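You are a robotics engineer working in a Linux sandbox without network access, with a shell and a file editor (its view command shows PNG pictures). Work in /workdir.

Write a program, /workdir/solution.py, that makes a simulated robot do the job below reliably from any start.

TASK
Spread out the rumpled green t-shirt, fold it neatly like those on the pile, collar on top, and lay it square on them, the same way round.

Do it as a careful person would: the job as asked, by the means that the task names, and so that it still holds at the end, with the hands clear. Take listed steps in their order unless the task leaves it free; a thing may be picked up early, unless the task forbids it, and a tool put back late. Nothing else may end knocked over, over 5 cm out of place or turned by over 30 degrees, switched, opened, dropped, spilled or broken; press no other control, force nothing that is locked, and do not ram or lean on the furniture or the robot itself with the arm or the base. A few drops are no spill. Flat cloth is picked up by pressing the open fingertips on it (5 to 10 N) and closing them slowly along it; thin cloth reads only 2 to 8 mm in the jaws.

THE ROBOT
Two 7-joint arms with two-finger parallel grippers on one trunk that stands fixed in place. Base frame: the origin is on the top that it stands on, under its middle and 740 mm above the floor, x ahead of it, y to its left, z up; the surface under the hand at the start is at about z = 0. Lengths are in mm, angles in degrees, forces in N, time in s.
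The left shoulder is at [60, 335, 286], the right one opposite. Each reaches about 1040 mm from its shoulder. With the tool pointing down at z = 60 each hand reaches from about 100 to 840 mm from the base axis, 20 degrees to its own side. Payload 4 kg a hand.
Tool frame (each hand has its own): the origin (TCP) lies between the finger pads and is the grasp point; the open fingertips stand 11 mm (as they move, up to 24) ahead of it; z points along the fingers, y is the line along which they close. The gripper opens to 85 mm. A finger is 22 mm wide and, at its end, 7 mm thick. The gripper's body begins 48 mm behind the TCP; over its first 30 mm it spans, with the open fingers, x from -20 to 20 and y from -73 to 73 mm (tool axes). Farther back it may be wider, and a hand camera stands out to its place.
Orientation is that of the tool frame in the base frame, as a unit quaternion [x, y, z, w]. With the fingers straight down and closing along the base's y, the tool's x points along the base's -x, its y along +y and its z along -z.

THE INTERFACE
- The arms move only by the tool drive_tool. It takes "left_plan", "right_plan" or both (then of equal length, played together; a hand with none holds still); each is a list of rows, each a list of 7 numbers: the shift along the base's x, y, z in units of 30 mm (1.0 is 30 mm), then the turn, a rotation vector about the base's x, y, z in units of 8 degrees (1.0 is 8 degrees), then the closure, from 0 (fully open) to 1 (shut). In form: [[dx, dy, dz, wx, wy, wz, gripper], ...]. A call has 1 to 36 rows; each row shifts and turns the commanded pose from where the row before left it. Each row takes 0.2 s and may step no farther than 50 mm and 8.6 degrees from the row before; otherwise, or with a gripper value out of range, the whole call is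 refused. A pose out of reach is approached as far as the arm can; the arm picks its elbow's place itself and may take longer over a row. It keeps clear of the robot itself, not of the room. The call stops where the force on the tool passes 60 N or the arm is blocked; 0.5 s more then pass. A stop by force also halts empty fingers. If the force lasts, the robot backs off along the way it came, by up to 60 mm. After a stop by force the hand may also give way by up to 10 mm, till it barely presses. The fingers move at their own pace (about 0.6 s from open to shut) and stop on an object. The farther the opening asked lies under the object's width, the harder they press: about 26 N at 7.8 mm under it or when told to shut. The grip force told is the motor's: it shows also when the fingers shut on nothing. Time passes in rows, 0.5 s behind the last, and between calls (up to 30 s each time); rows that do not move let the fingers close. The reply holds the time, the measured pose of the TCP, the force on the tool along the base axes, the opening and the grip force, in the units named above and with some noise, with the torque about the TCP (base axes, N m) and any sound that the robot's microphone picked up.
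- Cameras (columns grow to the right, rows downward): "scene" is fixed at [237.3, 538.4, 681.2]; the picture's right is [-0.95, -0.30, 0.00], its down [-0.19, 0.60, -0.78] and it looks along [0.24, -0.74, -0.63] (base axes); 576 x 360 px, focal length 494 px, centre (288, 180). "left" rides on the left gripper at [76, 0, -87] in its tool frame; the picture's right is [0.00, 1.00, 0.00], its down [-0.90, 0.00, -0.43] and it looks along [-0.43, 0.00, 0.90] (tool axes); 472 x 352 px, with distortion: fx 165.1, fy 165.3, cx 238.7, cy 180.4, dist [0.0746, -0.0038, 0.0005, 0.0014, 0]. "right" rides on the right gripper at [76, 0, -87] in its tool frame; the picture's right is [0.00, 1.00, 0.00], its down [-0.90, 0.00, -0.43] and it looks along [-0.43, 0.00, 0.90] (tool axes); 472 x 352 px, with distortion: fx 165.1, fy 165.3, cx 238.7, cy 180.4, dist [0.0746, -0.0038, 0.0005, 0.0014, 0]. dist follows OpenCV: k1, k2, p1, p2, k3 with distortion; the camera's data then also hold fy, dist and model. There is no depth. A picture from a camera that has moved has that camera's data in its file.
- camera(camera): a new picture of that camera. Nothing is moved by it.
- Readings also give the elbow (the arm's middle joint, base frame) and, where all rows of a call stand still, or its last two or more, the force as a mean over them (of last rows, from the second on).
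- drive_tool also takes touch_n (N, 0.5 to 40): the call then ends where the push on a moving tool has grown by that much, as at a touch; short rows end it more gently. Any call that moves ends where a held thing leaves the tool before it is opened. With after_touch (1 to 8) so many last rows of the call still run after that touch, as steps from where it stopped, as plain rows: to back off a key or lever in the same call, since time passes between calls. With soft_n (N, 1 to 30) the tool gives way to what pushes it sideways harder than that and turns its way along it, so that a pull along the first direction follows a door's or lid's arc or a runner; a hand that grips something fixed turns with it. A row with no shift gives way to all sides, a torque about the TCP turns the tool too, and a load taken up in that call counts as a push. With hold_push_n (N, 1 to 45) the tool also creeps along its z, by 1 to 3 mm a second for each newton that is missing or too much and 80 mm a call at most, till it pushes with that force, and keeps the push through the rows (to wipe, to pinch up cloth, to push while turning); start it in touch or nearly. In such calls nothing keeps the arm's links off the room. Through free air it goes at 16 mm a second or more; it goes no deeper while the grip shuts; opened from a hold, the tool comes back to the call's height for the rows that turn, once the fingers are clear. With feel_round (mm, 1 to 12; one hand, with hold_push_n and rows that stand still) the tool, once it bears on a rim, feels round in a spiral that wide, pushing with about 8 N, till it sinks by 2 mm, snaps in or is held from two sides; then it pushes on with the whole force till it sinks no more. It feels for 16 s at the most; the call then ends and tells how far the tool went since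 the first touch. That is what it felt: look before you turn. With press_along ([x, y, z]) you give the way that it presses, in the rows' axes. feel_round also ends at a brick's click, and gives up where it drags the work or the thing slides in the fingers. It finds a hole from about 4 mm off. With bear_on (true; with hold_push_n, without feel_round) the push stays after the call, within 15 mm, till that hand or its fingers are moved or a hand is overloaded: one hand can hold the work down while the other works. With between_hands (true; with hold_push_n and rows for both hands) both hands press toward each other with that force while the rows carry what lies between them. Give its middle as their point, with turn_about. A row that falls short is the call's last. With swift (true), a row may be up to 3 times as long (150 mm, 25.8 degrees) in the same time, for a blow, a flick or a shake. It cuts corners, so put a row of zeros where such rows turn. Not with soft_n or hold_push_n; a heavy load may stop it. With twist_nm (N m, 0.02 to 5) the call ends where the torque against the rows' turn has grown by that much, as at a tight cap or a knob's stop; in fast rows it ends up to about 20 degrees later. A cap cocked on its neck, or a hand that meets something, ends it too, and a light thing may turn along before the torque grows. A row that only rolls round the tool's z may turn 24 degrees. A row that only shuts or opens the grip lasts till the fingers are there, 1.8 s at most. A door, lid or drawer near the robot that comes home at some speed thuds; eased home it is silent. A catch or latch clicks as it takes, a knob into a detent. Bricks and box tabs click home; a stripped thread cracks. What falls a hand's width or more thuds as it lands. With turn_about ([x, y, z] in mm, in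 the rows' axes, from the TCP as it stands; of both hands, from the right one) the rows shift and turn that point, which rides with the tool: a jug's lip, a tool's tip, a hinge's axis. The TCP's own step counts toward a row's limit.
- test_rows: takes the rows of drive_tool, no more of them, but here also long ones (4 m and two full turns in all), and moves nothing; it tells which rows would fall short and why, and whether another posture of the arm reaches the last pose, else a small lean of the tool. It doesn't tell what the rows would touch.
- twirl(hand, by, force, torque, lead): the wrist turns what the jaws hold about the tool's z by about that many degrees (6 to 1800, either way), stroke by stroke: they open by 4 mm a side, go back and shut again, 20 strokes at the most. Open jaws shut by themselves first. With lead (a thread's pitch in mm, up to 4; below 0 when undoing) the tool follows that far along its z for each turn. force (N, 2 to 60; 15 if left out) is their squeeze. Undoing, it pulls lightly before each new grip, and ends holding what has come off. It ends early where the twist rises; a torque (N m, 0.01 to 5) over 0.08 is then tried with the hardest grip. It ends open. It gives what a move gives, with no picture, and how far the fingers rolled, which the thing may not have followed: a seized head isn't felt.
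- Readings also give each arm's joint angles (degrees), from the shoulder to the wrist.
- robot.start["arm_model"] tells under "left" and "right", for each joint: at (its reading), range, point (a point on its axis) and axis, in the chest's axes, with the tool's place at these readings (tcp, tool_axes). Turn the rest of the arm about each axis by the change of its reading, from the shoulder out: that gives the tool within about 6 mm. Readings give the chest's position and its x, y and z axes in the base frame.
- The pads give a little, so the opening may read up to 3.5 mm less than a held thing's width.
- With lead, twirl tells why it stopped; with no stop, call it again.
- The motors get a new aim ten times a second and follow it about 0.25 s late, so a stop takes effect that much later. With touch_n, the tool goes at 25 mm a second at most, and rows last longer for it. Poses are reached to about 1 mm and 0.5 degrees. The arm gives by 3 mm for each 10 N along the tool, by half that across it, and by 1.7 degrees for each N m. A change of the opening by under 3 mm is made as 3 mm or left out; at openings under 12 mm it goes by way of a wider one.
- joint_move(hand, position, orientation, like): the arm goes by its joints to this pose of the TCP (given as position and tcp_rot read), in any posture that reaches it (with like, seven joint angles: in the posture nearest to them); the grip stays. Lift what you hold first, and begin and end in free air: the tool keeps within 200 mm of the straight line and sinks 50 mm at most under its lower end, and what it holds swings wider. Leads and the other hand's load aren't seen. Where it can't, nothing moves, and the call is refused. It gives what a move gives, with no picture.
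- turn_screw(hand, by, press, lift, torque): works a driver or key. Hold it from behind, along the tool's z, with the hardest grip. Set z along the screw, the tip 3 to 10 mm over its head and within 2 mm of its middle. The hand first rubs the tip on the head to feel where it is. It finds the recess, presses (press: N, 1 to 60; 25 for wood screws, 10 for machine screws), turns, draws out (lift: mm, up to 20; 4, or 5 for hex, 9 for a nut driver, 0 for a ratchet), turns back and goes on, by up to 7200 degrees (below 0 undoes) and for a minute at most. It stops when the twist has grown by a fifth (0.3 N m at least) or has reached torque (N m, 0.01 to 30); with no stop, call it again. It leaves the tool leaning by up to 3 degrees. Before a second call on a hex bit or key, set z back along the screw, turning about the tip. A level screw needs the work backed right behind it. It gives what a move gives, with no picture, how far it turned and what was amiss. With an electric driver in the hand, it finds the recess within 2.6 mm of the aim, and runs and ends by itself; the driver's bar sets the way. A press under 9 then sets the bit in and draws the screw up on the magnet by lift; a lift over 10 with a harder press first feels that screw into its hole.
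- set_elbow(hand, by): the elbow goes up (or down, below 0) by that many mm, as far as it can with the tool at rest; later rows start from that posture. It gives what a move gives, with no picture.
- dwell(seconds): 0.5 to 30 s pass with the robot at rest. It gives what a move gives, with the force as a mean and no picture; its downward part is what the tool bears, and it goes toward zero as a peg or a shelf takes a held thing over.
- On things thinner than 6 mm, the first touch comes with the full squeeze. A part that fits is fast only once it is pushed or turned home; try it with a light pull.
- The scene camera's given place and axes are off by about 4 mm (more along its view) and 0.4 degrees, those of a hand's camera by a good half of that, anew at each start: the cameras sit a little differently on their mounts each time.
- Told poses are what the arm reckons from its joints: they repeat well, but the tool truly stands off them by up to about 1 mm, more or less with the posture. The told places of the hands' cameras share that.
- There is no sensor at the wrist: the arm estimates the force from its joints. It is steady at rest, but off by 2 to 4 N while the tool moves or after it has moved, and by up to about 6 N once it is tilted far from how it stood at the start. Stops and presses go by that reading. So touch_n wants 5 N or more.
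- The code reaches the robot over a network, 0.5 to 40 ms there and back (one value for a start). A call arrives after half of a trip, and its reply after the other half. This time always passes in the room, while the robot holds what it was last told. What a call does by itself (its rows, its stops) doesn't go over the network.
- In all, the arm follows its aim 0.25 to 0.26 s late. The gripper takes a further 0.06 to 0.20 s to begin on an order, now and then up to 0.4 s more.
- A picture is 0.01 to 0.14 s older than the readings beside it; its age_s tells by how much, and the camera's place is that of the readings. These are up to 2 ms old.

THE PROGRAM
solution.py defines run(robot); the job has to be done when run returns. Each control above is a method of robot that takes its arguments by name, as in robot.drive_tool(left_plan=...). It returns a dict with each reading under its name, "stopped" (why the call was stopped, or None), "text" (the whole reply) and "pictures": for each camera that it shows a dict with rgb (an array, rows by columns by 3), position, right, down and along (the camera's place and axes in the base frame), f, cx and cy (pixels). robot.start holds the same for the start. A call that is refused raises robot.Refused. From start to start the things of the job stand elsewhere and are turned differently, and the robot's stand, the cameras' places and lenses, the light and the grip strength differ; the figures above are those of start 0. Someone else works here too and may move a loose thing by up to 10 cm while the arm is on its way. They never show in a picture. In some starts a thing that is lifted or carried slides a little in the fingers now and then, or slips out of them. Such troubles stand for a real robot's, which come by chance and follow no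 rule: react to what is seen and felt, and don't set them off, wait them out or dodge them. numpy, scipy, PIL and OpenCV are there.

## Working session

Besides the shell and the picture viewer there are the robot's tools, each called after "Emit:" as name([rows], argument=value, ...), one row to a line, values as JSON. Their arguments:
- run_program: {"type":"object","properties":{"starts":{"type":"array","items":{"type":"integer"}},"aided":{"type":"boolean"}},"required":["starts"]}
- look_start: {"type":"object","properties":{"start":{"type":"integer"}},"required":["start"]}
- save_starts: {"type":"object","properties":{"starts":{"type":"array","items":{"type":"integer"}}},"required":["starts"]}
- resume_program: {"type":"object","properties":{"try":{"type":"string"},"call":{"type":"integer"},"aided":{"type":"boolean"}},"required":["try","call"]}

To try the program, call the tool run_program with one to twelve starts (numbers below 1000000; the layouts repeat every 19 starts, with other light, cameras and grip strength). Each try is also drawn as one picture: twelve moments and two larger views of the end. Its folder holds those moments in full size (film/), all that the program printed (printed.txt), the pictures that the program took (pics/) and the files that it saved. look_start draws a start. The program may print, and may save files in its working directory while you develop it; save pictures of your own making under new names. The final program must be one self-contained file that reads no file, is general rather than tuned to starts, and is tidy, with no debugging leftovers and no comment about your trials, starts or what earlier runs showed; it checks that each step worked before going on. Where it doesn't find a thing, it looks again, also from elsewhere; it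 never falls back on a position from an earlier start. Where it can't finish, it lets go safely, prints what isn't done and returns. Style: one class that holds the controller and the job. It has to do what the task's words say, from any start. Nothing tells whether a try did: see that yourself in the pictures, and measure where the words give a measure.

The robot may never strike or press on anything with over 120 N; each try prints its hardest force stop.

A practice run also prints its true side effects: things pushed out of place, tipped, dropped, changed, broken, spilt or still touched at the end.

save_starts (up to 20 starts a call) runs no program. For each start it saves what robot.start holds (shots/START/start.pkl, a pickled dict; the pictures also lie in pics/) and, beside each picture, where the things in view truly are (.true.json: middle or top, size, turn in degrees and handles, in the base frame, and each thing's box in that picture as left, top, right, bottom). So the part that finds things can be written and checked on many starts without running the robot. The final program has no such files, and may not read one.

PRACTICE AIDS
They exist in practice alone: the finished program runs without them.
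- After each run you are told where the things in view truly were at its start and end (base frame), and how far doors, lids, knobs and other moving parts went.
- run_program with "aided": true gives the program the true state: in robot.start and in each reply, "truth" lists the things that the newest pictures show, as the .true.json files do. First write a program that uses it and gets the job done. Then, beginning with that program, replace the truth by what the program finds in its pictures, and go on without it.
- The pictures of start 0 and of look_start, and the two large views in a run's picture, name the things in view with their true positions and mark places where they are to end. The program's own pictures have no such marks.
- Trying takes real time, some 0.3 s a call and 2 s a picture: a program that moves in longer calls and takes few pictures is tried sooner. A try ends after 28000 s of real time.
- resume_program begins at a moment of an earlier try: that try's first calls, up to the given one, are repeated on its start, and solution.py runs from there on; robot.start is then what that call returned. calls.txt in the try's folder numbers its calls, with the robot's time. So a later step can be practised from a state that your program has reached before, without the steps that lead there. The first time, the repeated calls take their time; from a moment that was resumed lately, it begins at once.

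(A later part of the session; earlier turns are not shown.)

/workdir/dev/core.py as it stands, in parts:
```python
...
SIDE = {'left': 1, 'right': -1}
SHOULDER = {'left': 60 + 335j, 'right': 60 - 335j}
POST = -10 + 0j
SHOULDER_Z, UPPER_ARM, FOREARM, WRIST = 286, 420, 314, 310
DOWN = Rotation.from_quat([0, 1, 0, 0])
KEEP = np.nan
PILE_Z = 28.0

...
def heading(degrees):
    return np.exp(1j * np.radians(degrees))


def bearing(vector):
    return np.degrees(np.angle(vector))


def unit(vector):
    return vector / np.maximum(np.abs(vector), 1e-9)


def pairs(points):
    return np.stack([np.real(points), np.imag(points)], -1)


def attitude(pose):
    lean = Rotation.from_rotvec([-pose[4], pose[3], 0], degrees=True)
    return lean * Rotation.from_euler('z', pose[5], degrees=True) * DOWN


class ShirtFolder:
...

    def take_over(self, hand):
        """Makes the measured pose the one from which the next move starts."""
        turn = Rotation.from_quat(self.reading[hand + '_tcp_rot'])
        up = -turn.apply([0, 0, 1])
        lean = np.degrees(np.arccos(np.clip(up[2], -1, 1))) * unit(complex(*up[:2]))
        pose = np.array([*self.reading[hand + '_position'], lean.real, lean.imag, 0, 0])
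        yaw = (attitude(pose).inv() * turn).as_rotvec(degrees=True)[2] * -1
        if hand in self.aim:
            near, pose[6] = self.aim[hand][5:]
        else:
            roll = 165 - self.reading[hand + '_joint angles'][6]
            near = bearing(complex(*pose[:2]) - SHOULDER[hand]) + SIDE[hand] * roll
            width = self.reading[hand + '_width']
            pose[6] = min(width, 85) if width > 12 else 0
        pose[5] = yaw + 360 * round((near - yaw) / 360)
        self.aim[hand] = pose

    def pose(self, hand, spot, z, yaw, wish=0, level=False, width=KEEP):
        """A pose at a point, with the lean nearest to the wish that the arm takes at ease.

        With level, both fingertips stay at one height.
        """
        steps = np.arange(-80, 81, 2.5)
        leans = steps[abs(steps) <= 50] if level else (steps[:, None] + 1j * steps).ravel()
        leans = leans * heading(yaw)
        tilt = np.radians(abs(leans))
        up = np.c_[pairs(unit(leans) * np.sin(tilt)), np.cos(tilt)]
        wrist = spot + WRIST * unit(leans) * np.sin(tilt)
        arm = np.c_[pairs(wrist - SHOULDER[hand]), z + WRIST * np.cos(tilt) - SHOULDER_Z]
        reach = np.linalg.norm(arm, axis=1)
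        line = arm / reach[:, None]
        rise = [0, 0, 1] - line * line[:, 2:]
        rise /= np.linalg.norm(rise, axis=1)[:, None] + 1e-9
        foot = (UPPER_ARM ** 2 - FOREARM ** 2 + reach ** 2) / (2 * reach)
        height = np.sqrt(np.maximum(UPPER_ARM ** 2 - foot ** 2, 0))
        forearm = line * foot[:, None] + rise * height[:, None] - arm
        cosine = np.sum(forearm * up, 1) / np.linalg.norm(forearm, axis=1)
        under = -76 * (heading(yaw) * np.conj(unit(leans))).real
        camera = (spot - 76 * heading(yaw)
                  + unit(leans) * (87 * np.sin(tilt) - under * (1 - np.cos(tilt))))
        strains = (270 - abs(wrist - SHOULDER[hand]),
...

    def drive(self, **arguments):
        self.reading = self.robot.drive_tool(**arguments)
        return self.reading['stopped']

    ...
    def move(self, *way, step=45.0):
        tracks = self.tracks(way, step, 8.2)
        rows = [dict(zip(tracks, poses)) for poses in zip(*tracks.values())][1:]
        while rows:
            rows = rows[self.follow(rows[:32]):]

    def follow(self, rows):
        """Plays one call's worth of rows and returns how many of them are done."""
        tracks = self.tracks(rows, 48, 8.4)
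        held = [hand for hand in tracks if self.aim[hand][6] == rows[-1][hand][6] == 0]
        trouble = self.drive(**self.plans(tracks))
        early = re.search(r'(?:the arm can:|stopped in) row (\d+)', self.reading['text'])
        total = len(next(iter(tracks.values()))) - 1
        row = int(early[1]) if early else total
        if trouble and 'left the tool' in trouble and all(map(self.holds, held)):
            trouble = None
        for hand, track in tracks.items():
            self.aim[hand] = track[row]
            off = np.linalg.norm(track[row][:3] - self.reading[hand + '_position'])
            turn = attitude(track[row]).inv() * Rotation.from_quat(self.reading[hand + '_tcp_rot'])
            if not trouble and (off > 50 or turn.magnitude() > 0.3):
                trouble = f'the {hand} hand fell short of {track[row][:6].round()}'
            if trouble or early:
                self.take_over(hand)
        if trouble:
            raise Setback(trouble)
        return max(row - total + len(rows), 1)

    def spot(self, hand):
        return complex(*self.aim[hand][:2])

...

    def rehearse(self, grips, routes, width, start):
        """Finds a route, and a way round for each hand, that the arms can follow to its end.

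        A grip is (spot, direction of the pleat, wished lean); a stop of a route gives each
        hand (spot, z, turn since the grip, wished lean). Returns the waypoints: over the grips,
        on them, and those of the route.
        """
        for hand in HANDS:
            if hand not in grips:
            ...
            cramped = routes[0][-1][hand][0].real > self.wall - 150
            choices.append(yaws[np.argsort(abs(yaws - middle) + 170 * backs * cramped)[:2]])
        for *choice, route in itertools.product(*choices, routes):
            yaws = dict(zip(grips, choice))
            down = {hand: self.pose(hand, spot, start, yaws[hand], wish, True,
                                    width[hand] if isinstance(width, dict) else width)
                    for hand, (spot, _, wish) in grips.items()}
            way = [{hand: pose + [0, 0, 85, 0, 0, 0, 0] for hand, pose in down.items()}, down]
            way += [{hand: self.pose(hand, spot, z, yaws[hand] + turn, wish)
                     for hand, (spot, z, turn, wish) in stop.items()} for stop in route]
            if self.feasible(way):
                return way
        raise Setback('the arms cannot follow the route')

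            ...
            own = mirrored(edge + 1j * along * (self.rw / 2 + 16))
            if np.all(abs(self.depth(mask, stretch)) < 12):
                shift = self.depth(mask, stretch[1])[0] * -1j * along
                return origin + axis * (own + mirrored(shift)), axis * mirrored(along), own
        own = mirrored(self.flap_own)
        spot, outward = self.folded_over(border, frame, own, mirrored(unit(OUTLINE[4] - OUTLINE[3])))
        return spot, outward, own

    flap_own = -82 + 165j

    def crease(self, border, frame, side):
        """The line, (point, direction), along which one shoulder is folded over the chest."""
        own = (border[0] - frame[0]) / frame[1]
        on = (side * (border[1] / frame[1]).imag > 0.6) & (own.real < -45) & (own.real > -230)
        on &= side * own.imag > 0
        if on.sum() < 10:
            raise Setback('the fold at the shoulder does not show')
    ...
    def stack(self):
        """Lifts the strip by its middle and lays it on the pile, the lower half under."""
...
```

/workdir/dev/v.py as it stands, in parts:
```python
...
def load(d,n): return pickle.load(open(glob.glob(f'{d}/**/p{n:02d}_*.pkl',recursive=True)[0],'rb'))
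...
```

View /workdir/dev/b.png

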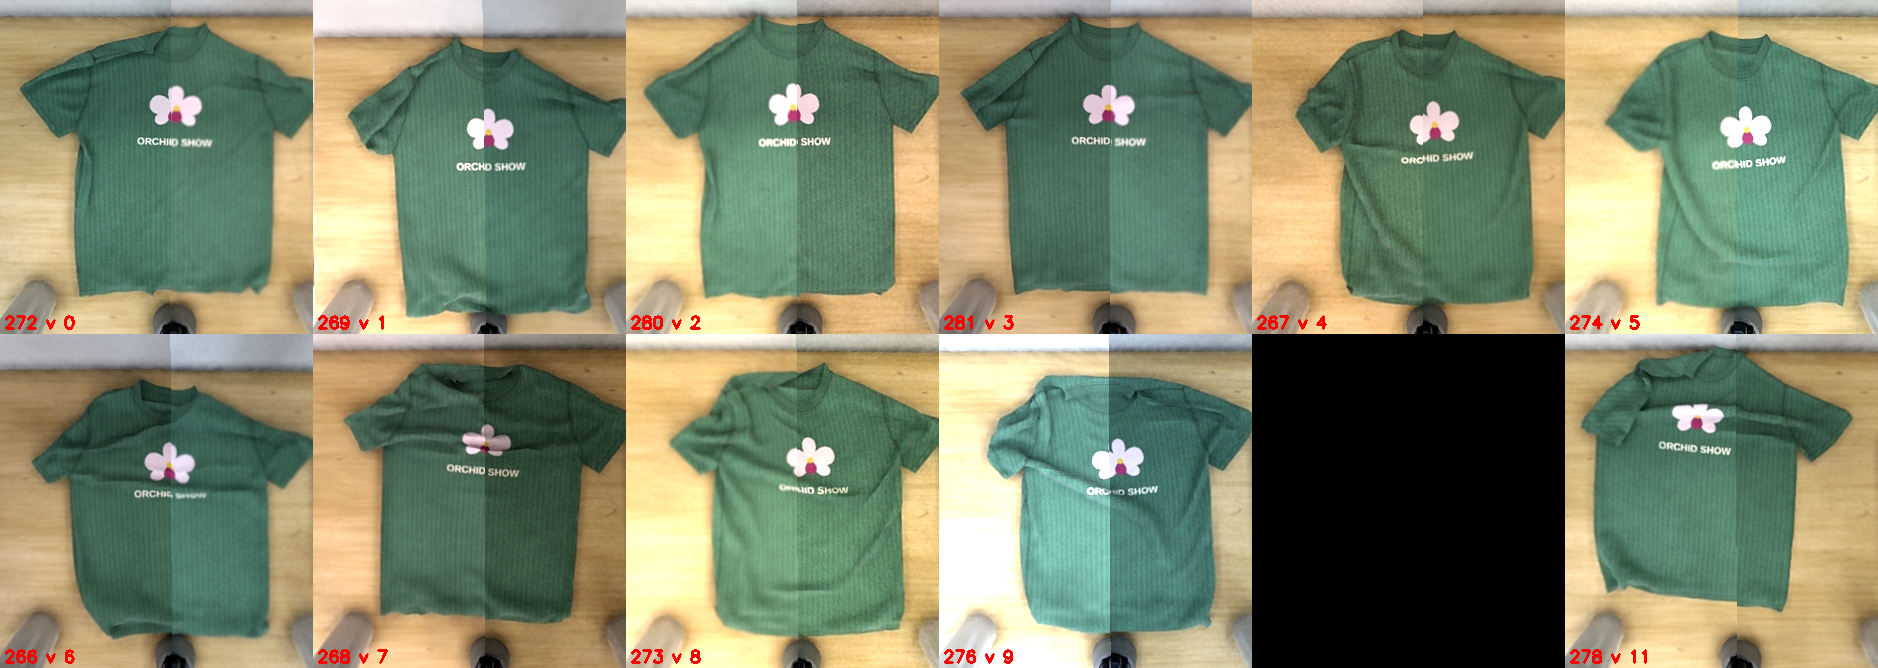

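View /workdir/dev/a.png

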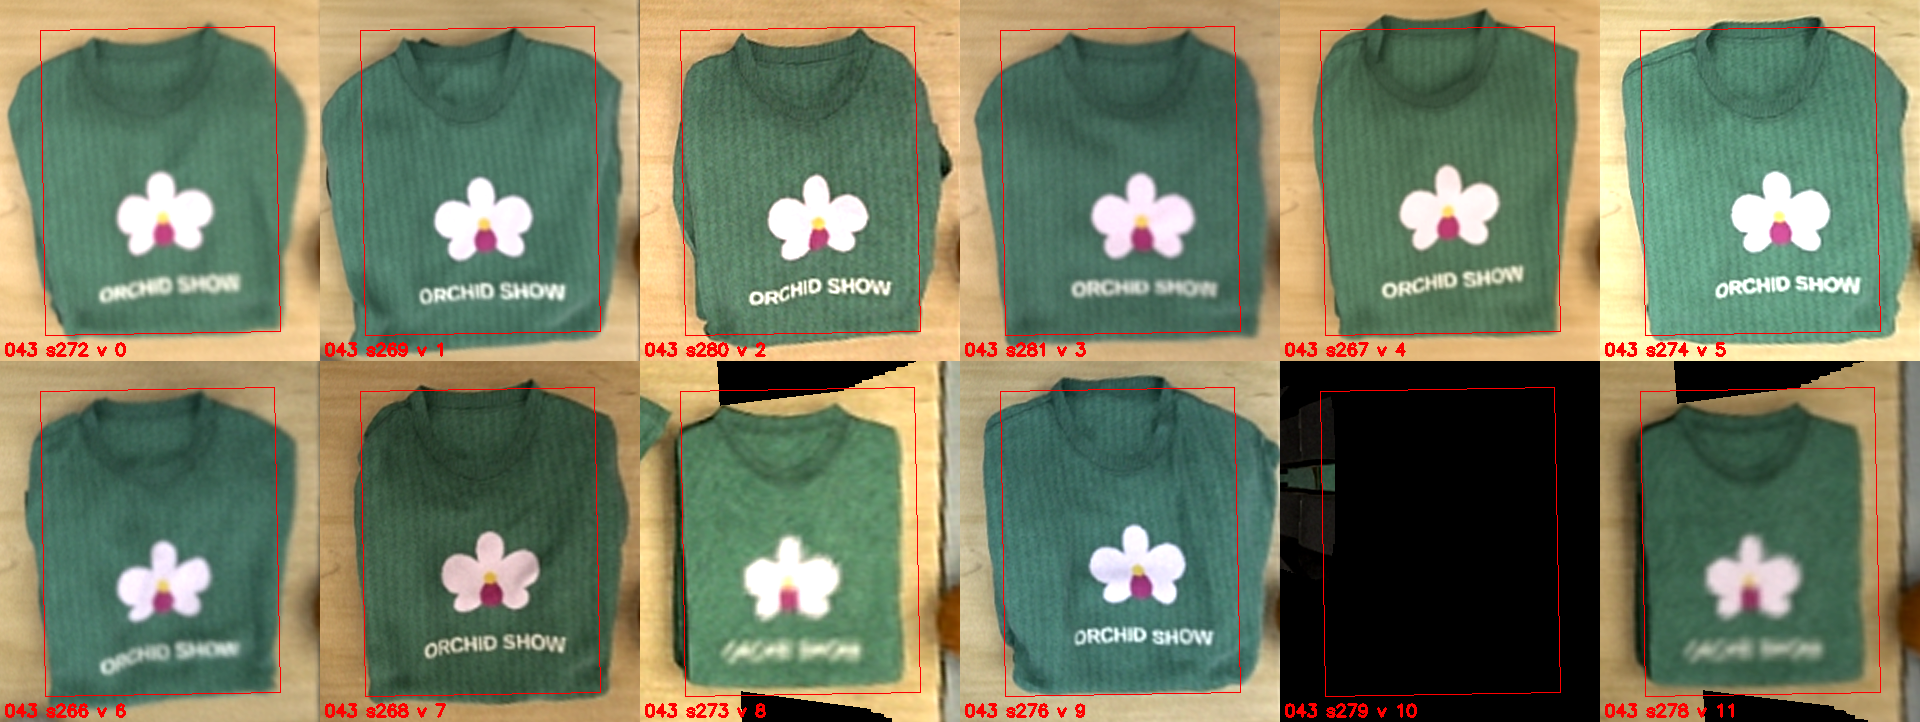

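```bash
cd /workdir/dev
python - <<'E'
s=open('core.py').read()
a=s.index("    def take_over(self, hand):"); b=s.index("    def drive(self, **arguments):")
s=s[:a]+'''    def take_over(self, hand):
        """Makes the measured pose the one from which the next move starts."""
        position = self.reading[hand + '_position']
        if hand in self.aim:
            near, width = self.aim[hand][5:]
        else:
            roll = 165 - self.reading[hand + '_joint angles'][6]
            near = bearing(complex(*position[:2]) - SHOULDER[hand]) + SIDE[hand] * roll
            width = self.reading[hand + '_width']
            width = min(width, 85) if width > 12 else 0
        turn = Rotation.from_quat(self.reading[hand + '_tcp_rot'])
        self.aim[hand] = np.r_[position, angles(turn, near), width]

    def strain(self, hand, spot, z, turns, clearance):
        """How awkward the arm finds each of these orientations of the tool at a point."""
        up = -turns.apply([0, 0, 1])
        camera = turns.apply(CAMERA)
        wrist = spot + WRIST * (up[:, :2] @ [1, 1j])
        arm = np.c_[pairs(wrist - SHOULDER[hand]), z + WRIST * up[:, 2] - SHOULDER_Z]
        reach = np.linalg.norm(arm, axis=1)
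        line = arm / reach[:, None]
        rise = [0, 0, 1] - line * line[:, 2:]
        rise /= np.linalg.norm(rise, axis=1)[:, None] + 1e-9
        foot = (UPPER_ARM ** 2 - FOREARM ** 2 + reach ** 2) / (2 * reach)
        height = np.sqrt(np.maximum(UPPER_ARM ** 2 - foot ** 2, 0))
        forearm = line * foot[:, None] + rise * height[:, None] - arm
        cosine = np.sum(forearm * up, 1) / np.linalg.norm(forearm, axis=1)
        strains = (270 - abs(wrist - SHOULDER[hand]),
                   reach - 695,
                   5 * (np.degrees(np.arccos(np.clip(cosine, -1, 1))) - 103),
                   190 - abs(wrist - POST),
                   205 - abs(wrist - np.conj(SHOULDER[hand])),
                   2 * (wrist.real + 85 - self.wall),
                   3 * (spot.real + camera[:, 0] + 50 - self.wall),
                   5 * (68 - clearance - camera[:, 2]),
                   1150 * (0.17 - up[:, 2]))
        return 2 * np.maximum(strains, 0).sum(0)

    def pose(self, hand, spot, z, yaw, wish=0, level=False, width=KEEP):
        """A pose at a point, with the lean nearest to the wish that the arm takes at ease.

        With level, both fingertips stay at one height.
        """
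        steps = np.arange(-80, 81, 2.5)
        leans = steps[abs(steps) <= 50] if level else (steps[:, None] + 1j * steps).ravel()
        leans = leans * heading(yaw)
        turns = tilt(leans) * attitude([0, 0, 0, 0, 0, yaw])
        cost = abs(leans - wish) + self.strain(hand, spot, z, turns, 24 if level else z)
        return np.array([*pairs(spot), z, *pairs(leans[np.argmin(cost)]), yaw, width])

    def hinged(self, hand, spot, z, grip, turn, wish):
        """A pose that leans only about the pleat taken in the grip, so that it stays level."""
        leans = np.arange(-75, 76, 2.5) * 1j * heading(grip[5] + turn)
        turns = tilt(leans) * Rotation.from_euler('z', turn, degrees=True) * attitude(grip)
        cost = abs(leans - wish) + self.strain(hand, spot, z, turns, z)
        return np.r_[pairs(spot), z, angles(turns[int(np.argmin(cost))], grip[5] + turn), KEEP]

'''+s[b:]
s=s.replace('''def attitude(pose):
    lean = Rotation.from_rotvec([-pose[4], pose[3], 0], degrees=True)
    return lean * Rotation.from_euler('z', pose[5], degrees=True) * DOWN
''','''def tilt(lean):
    return Rotation.from_rotvec(np.stack([-np.imag(lean), np.real(lean), 0 * np.real(lean)], -1),
                                degrees=True)


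def attitude(pose):
    return tilt(complex(*pose[3:5])) * Rotation.from_euler('z', pose[5], degrees=True) * DOWN


def angles(turn, near):
    """The lean and the yaw of an orientation, the yaw within half a turn of the one given."""
    up = -turn.apply([0, 0, 1])
    lean = np.degrees(np.arccos(np.clip(up[2], -1, 1))) * unit(complex(*up[:2]))
    yaw = (tilt(lean).inv() * turn * DOWN.inv()).as_rotvec(degrees=True)[2]
    return lean.real, lean.imag, yaw + 360 * round((near - yaw) / 360)
''')
s=s.replace("KEEP = np.nan\n","CAMERA = (76, 0, -87)\nKEEP = np.nan\n")
s=s.replace("def rehearse(self, grips, routes, width, start):","def rehearse(self, grips, routes, width, start, hinged=False):")
s=s.replace('''            way += [{hand: self.pose(hand, spot, z, yaws[hand] + turn, wish)
                     for hand''','''            way += [{hand: self.hinged(hand, spot, z, down[hand], turn, wish) if hinged else
                     self.pose(hand, spot, z, yaws[hand] + turn, wish)
                     for hand''')
s=s.replace('''    def follow(self, rows):''','''    def glide(self, *way, step=30.0):
        """A move that starts and ends gently, so that hanging cloth does not swing."""
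        tracks = self.tracks(way, step / 8, 0.7)
        last = len(next(iter(tracks.values()))) - 1
        count = int(np.ceil(last / 8)) + 4
        speeds = np.minimum(np.minimum(np.arange(count) + 1, count - np.arange(count)), 5)
        marks = np.round(np.cumsum(speeds) / speeds.sum() * last).astype(int)
        self.move(*({hand: track[mark] for hand, track in tracks.items()} for mark in marks))

    def follow(self, rows):''')
s=s.replace("rows[:32]","rows[:36]").replace("flap_own = -82 + 165j","flap_own = -62 + 165j")
open('core.py','w').write(s)
E
python - <<'E'
import importlib, numpy as np, pickle
import core, core_037 as old
class F: start=pickle.load(open('/workdir/shots/0/start.pkl','rb'))
a,b=core.ShirtFolder(F),old.ShirtFolder(F); print(a.aim['left'].round(1),b.aim['left'].round(1),a.aim['right'].round(1),b.aim['right'].round(1))
rng=np.random.default_rng(0); bad=0
for i in range(200):
    h=['left','right'][i%2]; args=(h,complex(rng.uniform(100,650),rng.uniform(-400,400)),rng.uniform(30,500),rng.uniform(-200,200),complex(*rng.uniform(-30,30,2)),i%3==0)
    d=np.nanmax(abs(a.pose(*args)-b.pose(*args))); bad+=d>3
print('differ',bad)
a.wall=745
for px,py in ((395,-491),(345,-541),(395,-391)):
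  a.wall=px+350
  for h,sd,yaw,l in (('left',1,90,45j),('right',-1,-90,-8j)):
    g=a.pose(h,complex(370,sd*85),36,yaw,l,True)
    for x,z in ((198,455),(6,244),(-168,76)):
        p=a.hinged(h,complex(px+x,py+sd*85),z,g,1,0); R=core.attitude(p)*core.attitude(g).inv()
        print(h[0],p[:6].round().astype(int).tolist(),R.as_rotvec(degrees=True).round().tolist(),int(a.strain(h,complex(*p[:2]),z,core.Rotation.concatenate([core.attitude(p)]),z)[0]),end=' | ')
    print()
E
```

```text
[ 4.279e+02  1.691e+02  2.754e+02 -1.000e-01  0.000e+00  0.000e+00
  8.500e+01] [ 4.279e+02  1.691e+02  2.754e+02 -1.000e-01  0.000e+00  0.000e+00
  8.500e+01] [ 4.848e+02 -2.462e+02  3.070e+02 -1.000e-01  0.000e+00 -1.000e-01
  8.500e+01] [ 4.848e+02 -2.462e+02  3.070e+02 -1.000e-01  0.000e+00 -1.000e-01
  8.500e+01]
differ 0
l [593, -406, 455, -43, 50, 67] [0.0, -55.0, 1.0] 2 | l [401, -406, 244, -1, 45, 91] [-0.0, 0.0, 1.0] 0 | l [227, -406, 76, -1, 45, 91] [-0.0, 0.0, 1.0] 0 | 
r [593, -576, 455, -20, -8, -88] [0.0, -20.0, 1.0] 0 | r [401, -576, 244, 0, -7, -89] [-0.0, 0.0, 1.0] 0 | r [227, -576, 76, 0, -7, -89] [-0.0, 0.0, 1.0] 0 | 
l [543, -456, 455, -50, 53, 61] [1.0, -65.0, 1.0] 0 | l [351, -456, 244, -1, 45, 91] [-0.0, 0.0, 1.0] 0 | l [177, -456, 76, 13, 46, 98] [-0.0, 17.0, 1.0] 0 | 
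r [543, -626, 455, -17, -8, -88] [0.0, -17.0, 1.0] 0 | r [351, -626, 244, 0, -7, -89] [-0.0, 0.0, 1.0] 0 | r [177, -626, 76, 0, -7, -89] [-0.0, 0.0, 1.0] 0 | 
l [593, -306, 455, -24, 46, 78] [0.0, -30.0, 1.0] 1 | l [401, -306, 244, -1, 45, 91] [-0.0, 0.0, 1.0] 0 | l [227, -306, 76, -1, 45, 91] [-0.0, 0.0, 1.0] 0 | 
r [593, -476, 455, -12, -8, -88] [0.0, -12.0, 1.0] 0 | r [401, -476, 244, 0, -7, -89] [-0.0, 0.0, 1.0] 0 | r [227, -476, 76, 8, -7, -89] [-0.0, 7.0, 1.0] 0 | 
```

```bash
cd /workdir; ls; ls dev; wc -l dev/core.py
```

```text
dev
pics
runs
shots
solution.py
start0
__pycache__
a.png
b.png
both.py
core.py
core_031.py
core_037.py
core_038.py
core_Q1.py
core_T.py
dbg.py
ends.py
ex.py
exp_f.py
exp_j.py
exp_l.py
exp_m.py
exp_n.py
exp_o.py
exp_p.py
fin.py
lib.py
mo.py
ov0.png
ov1.png
ov2.png
ov3.png
pv.py
sf.py
t.py
v.py
854 dev/core.py
```

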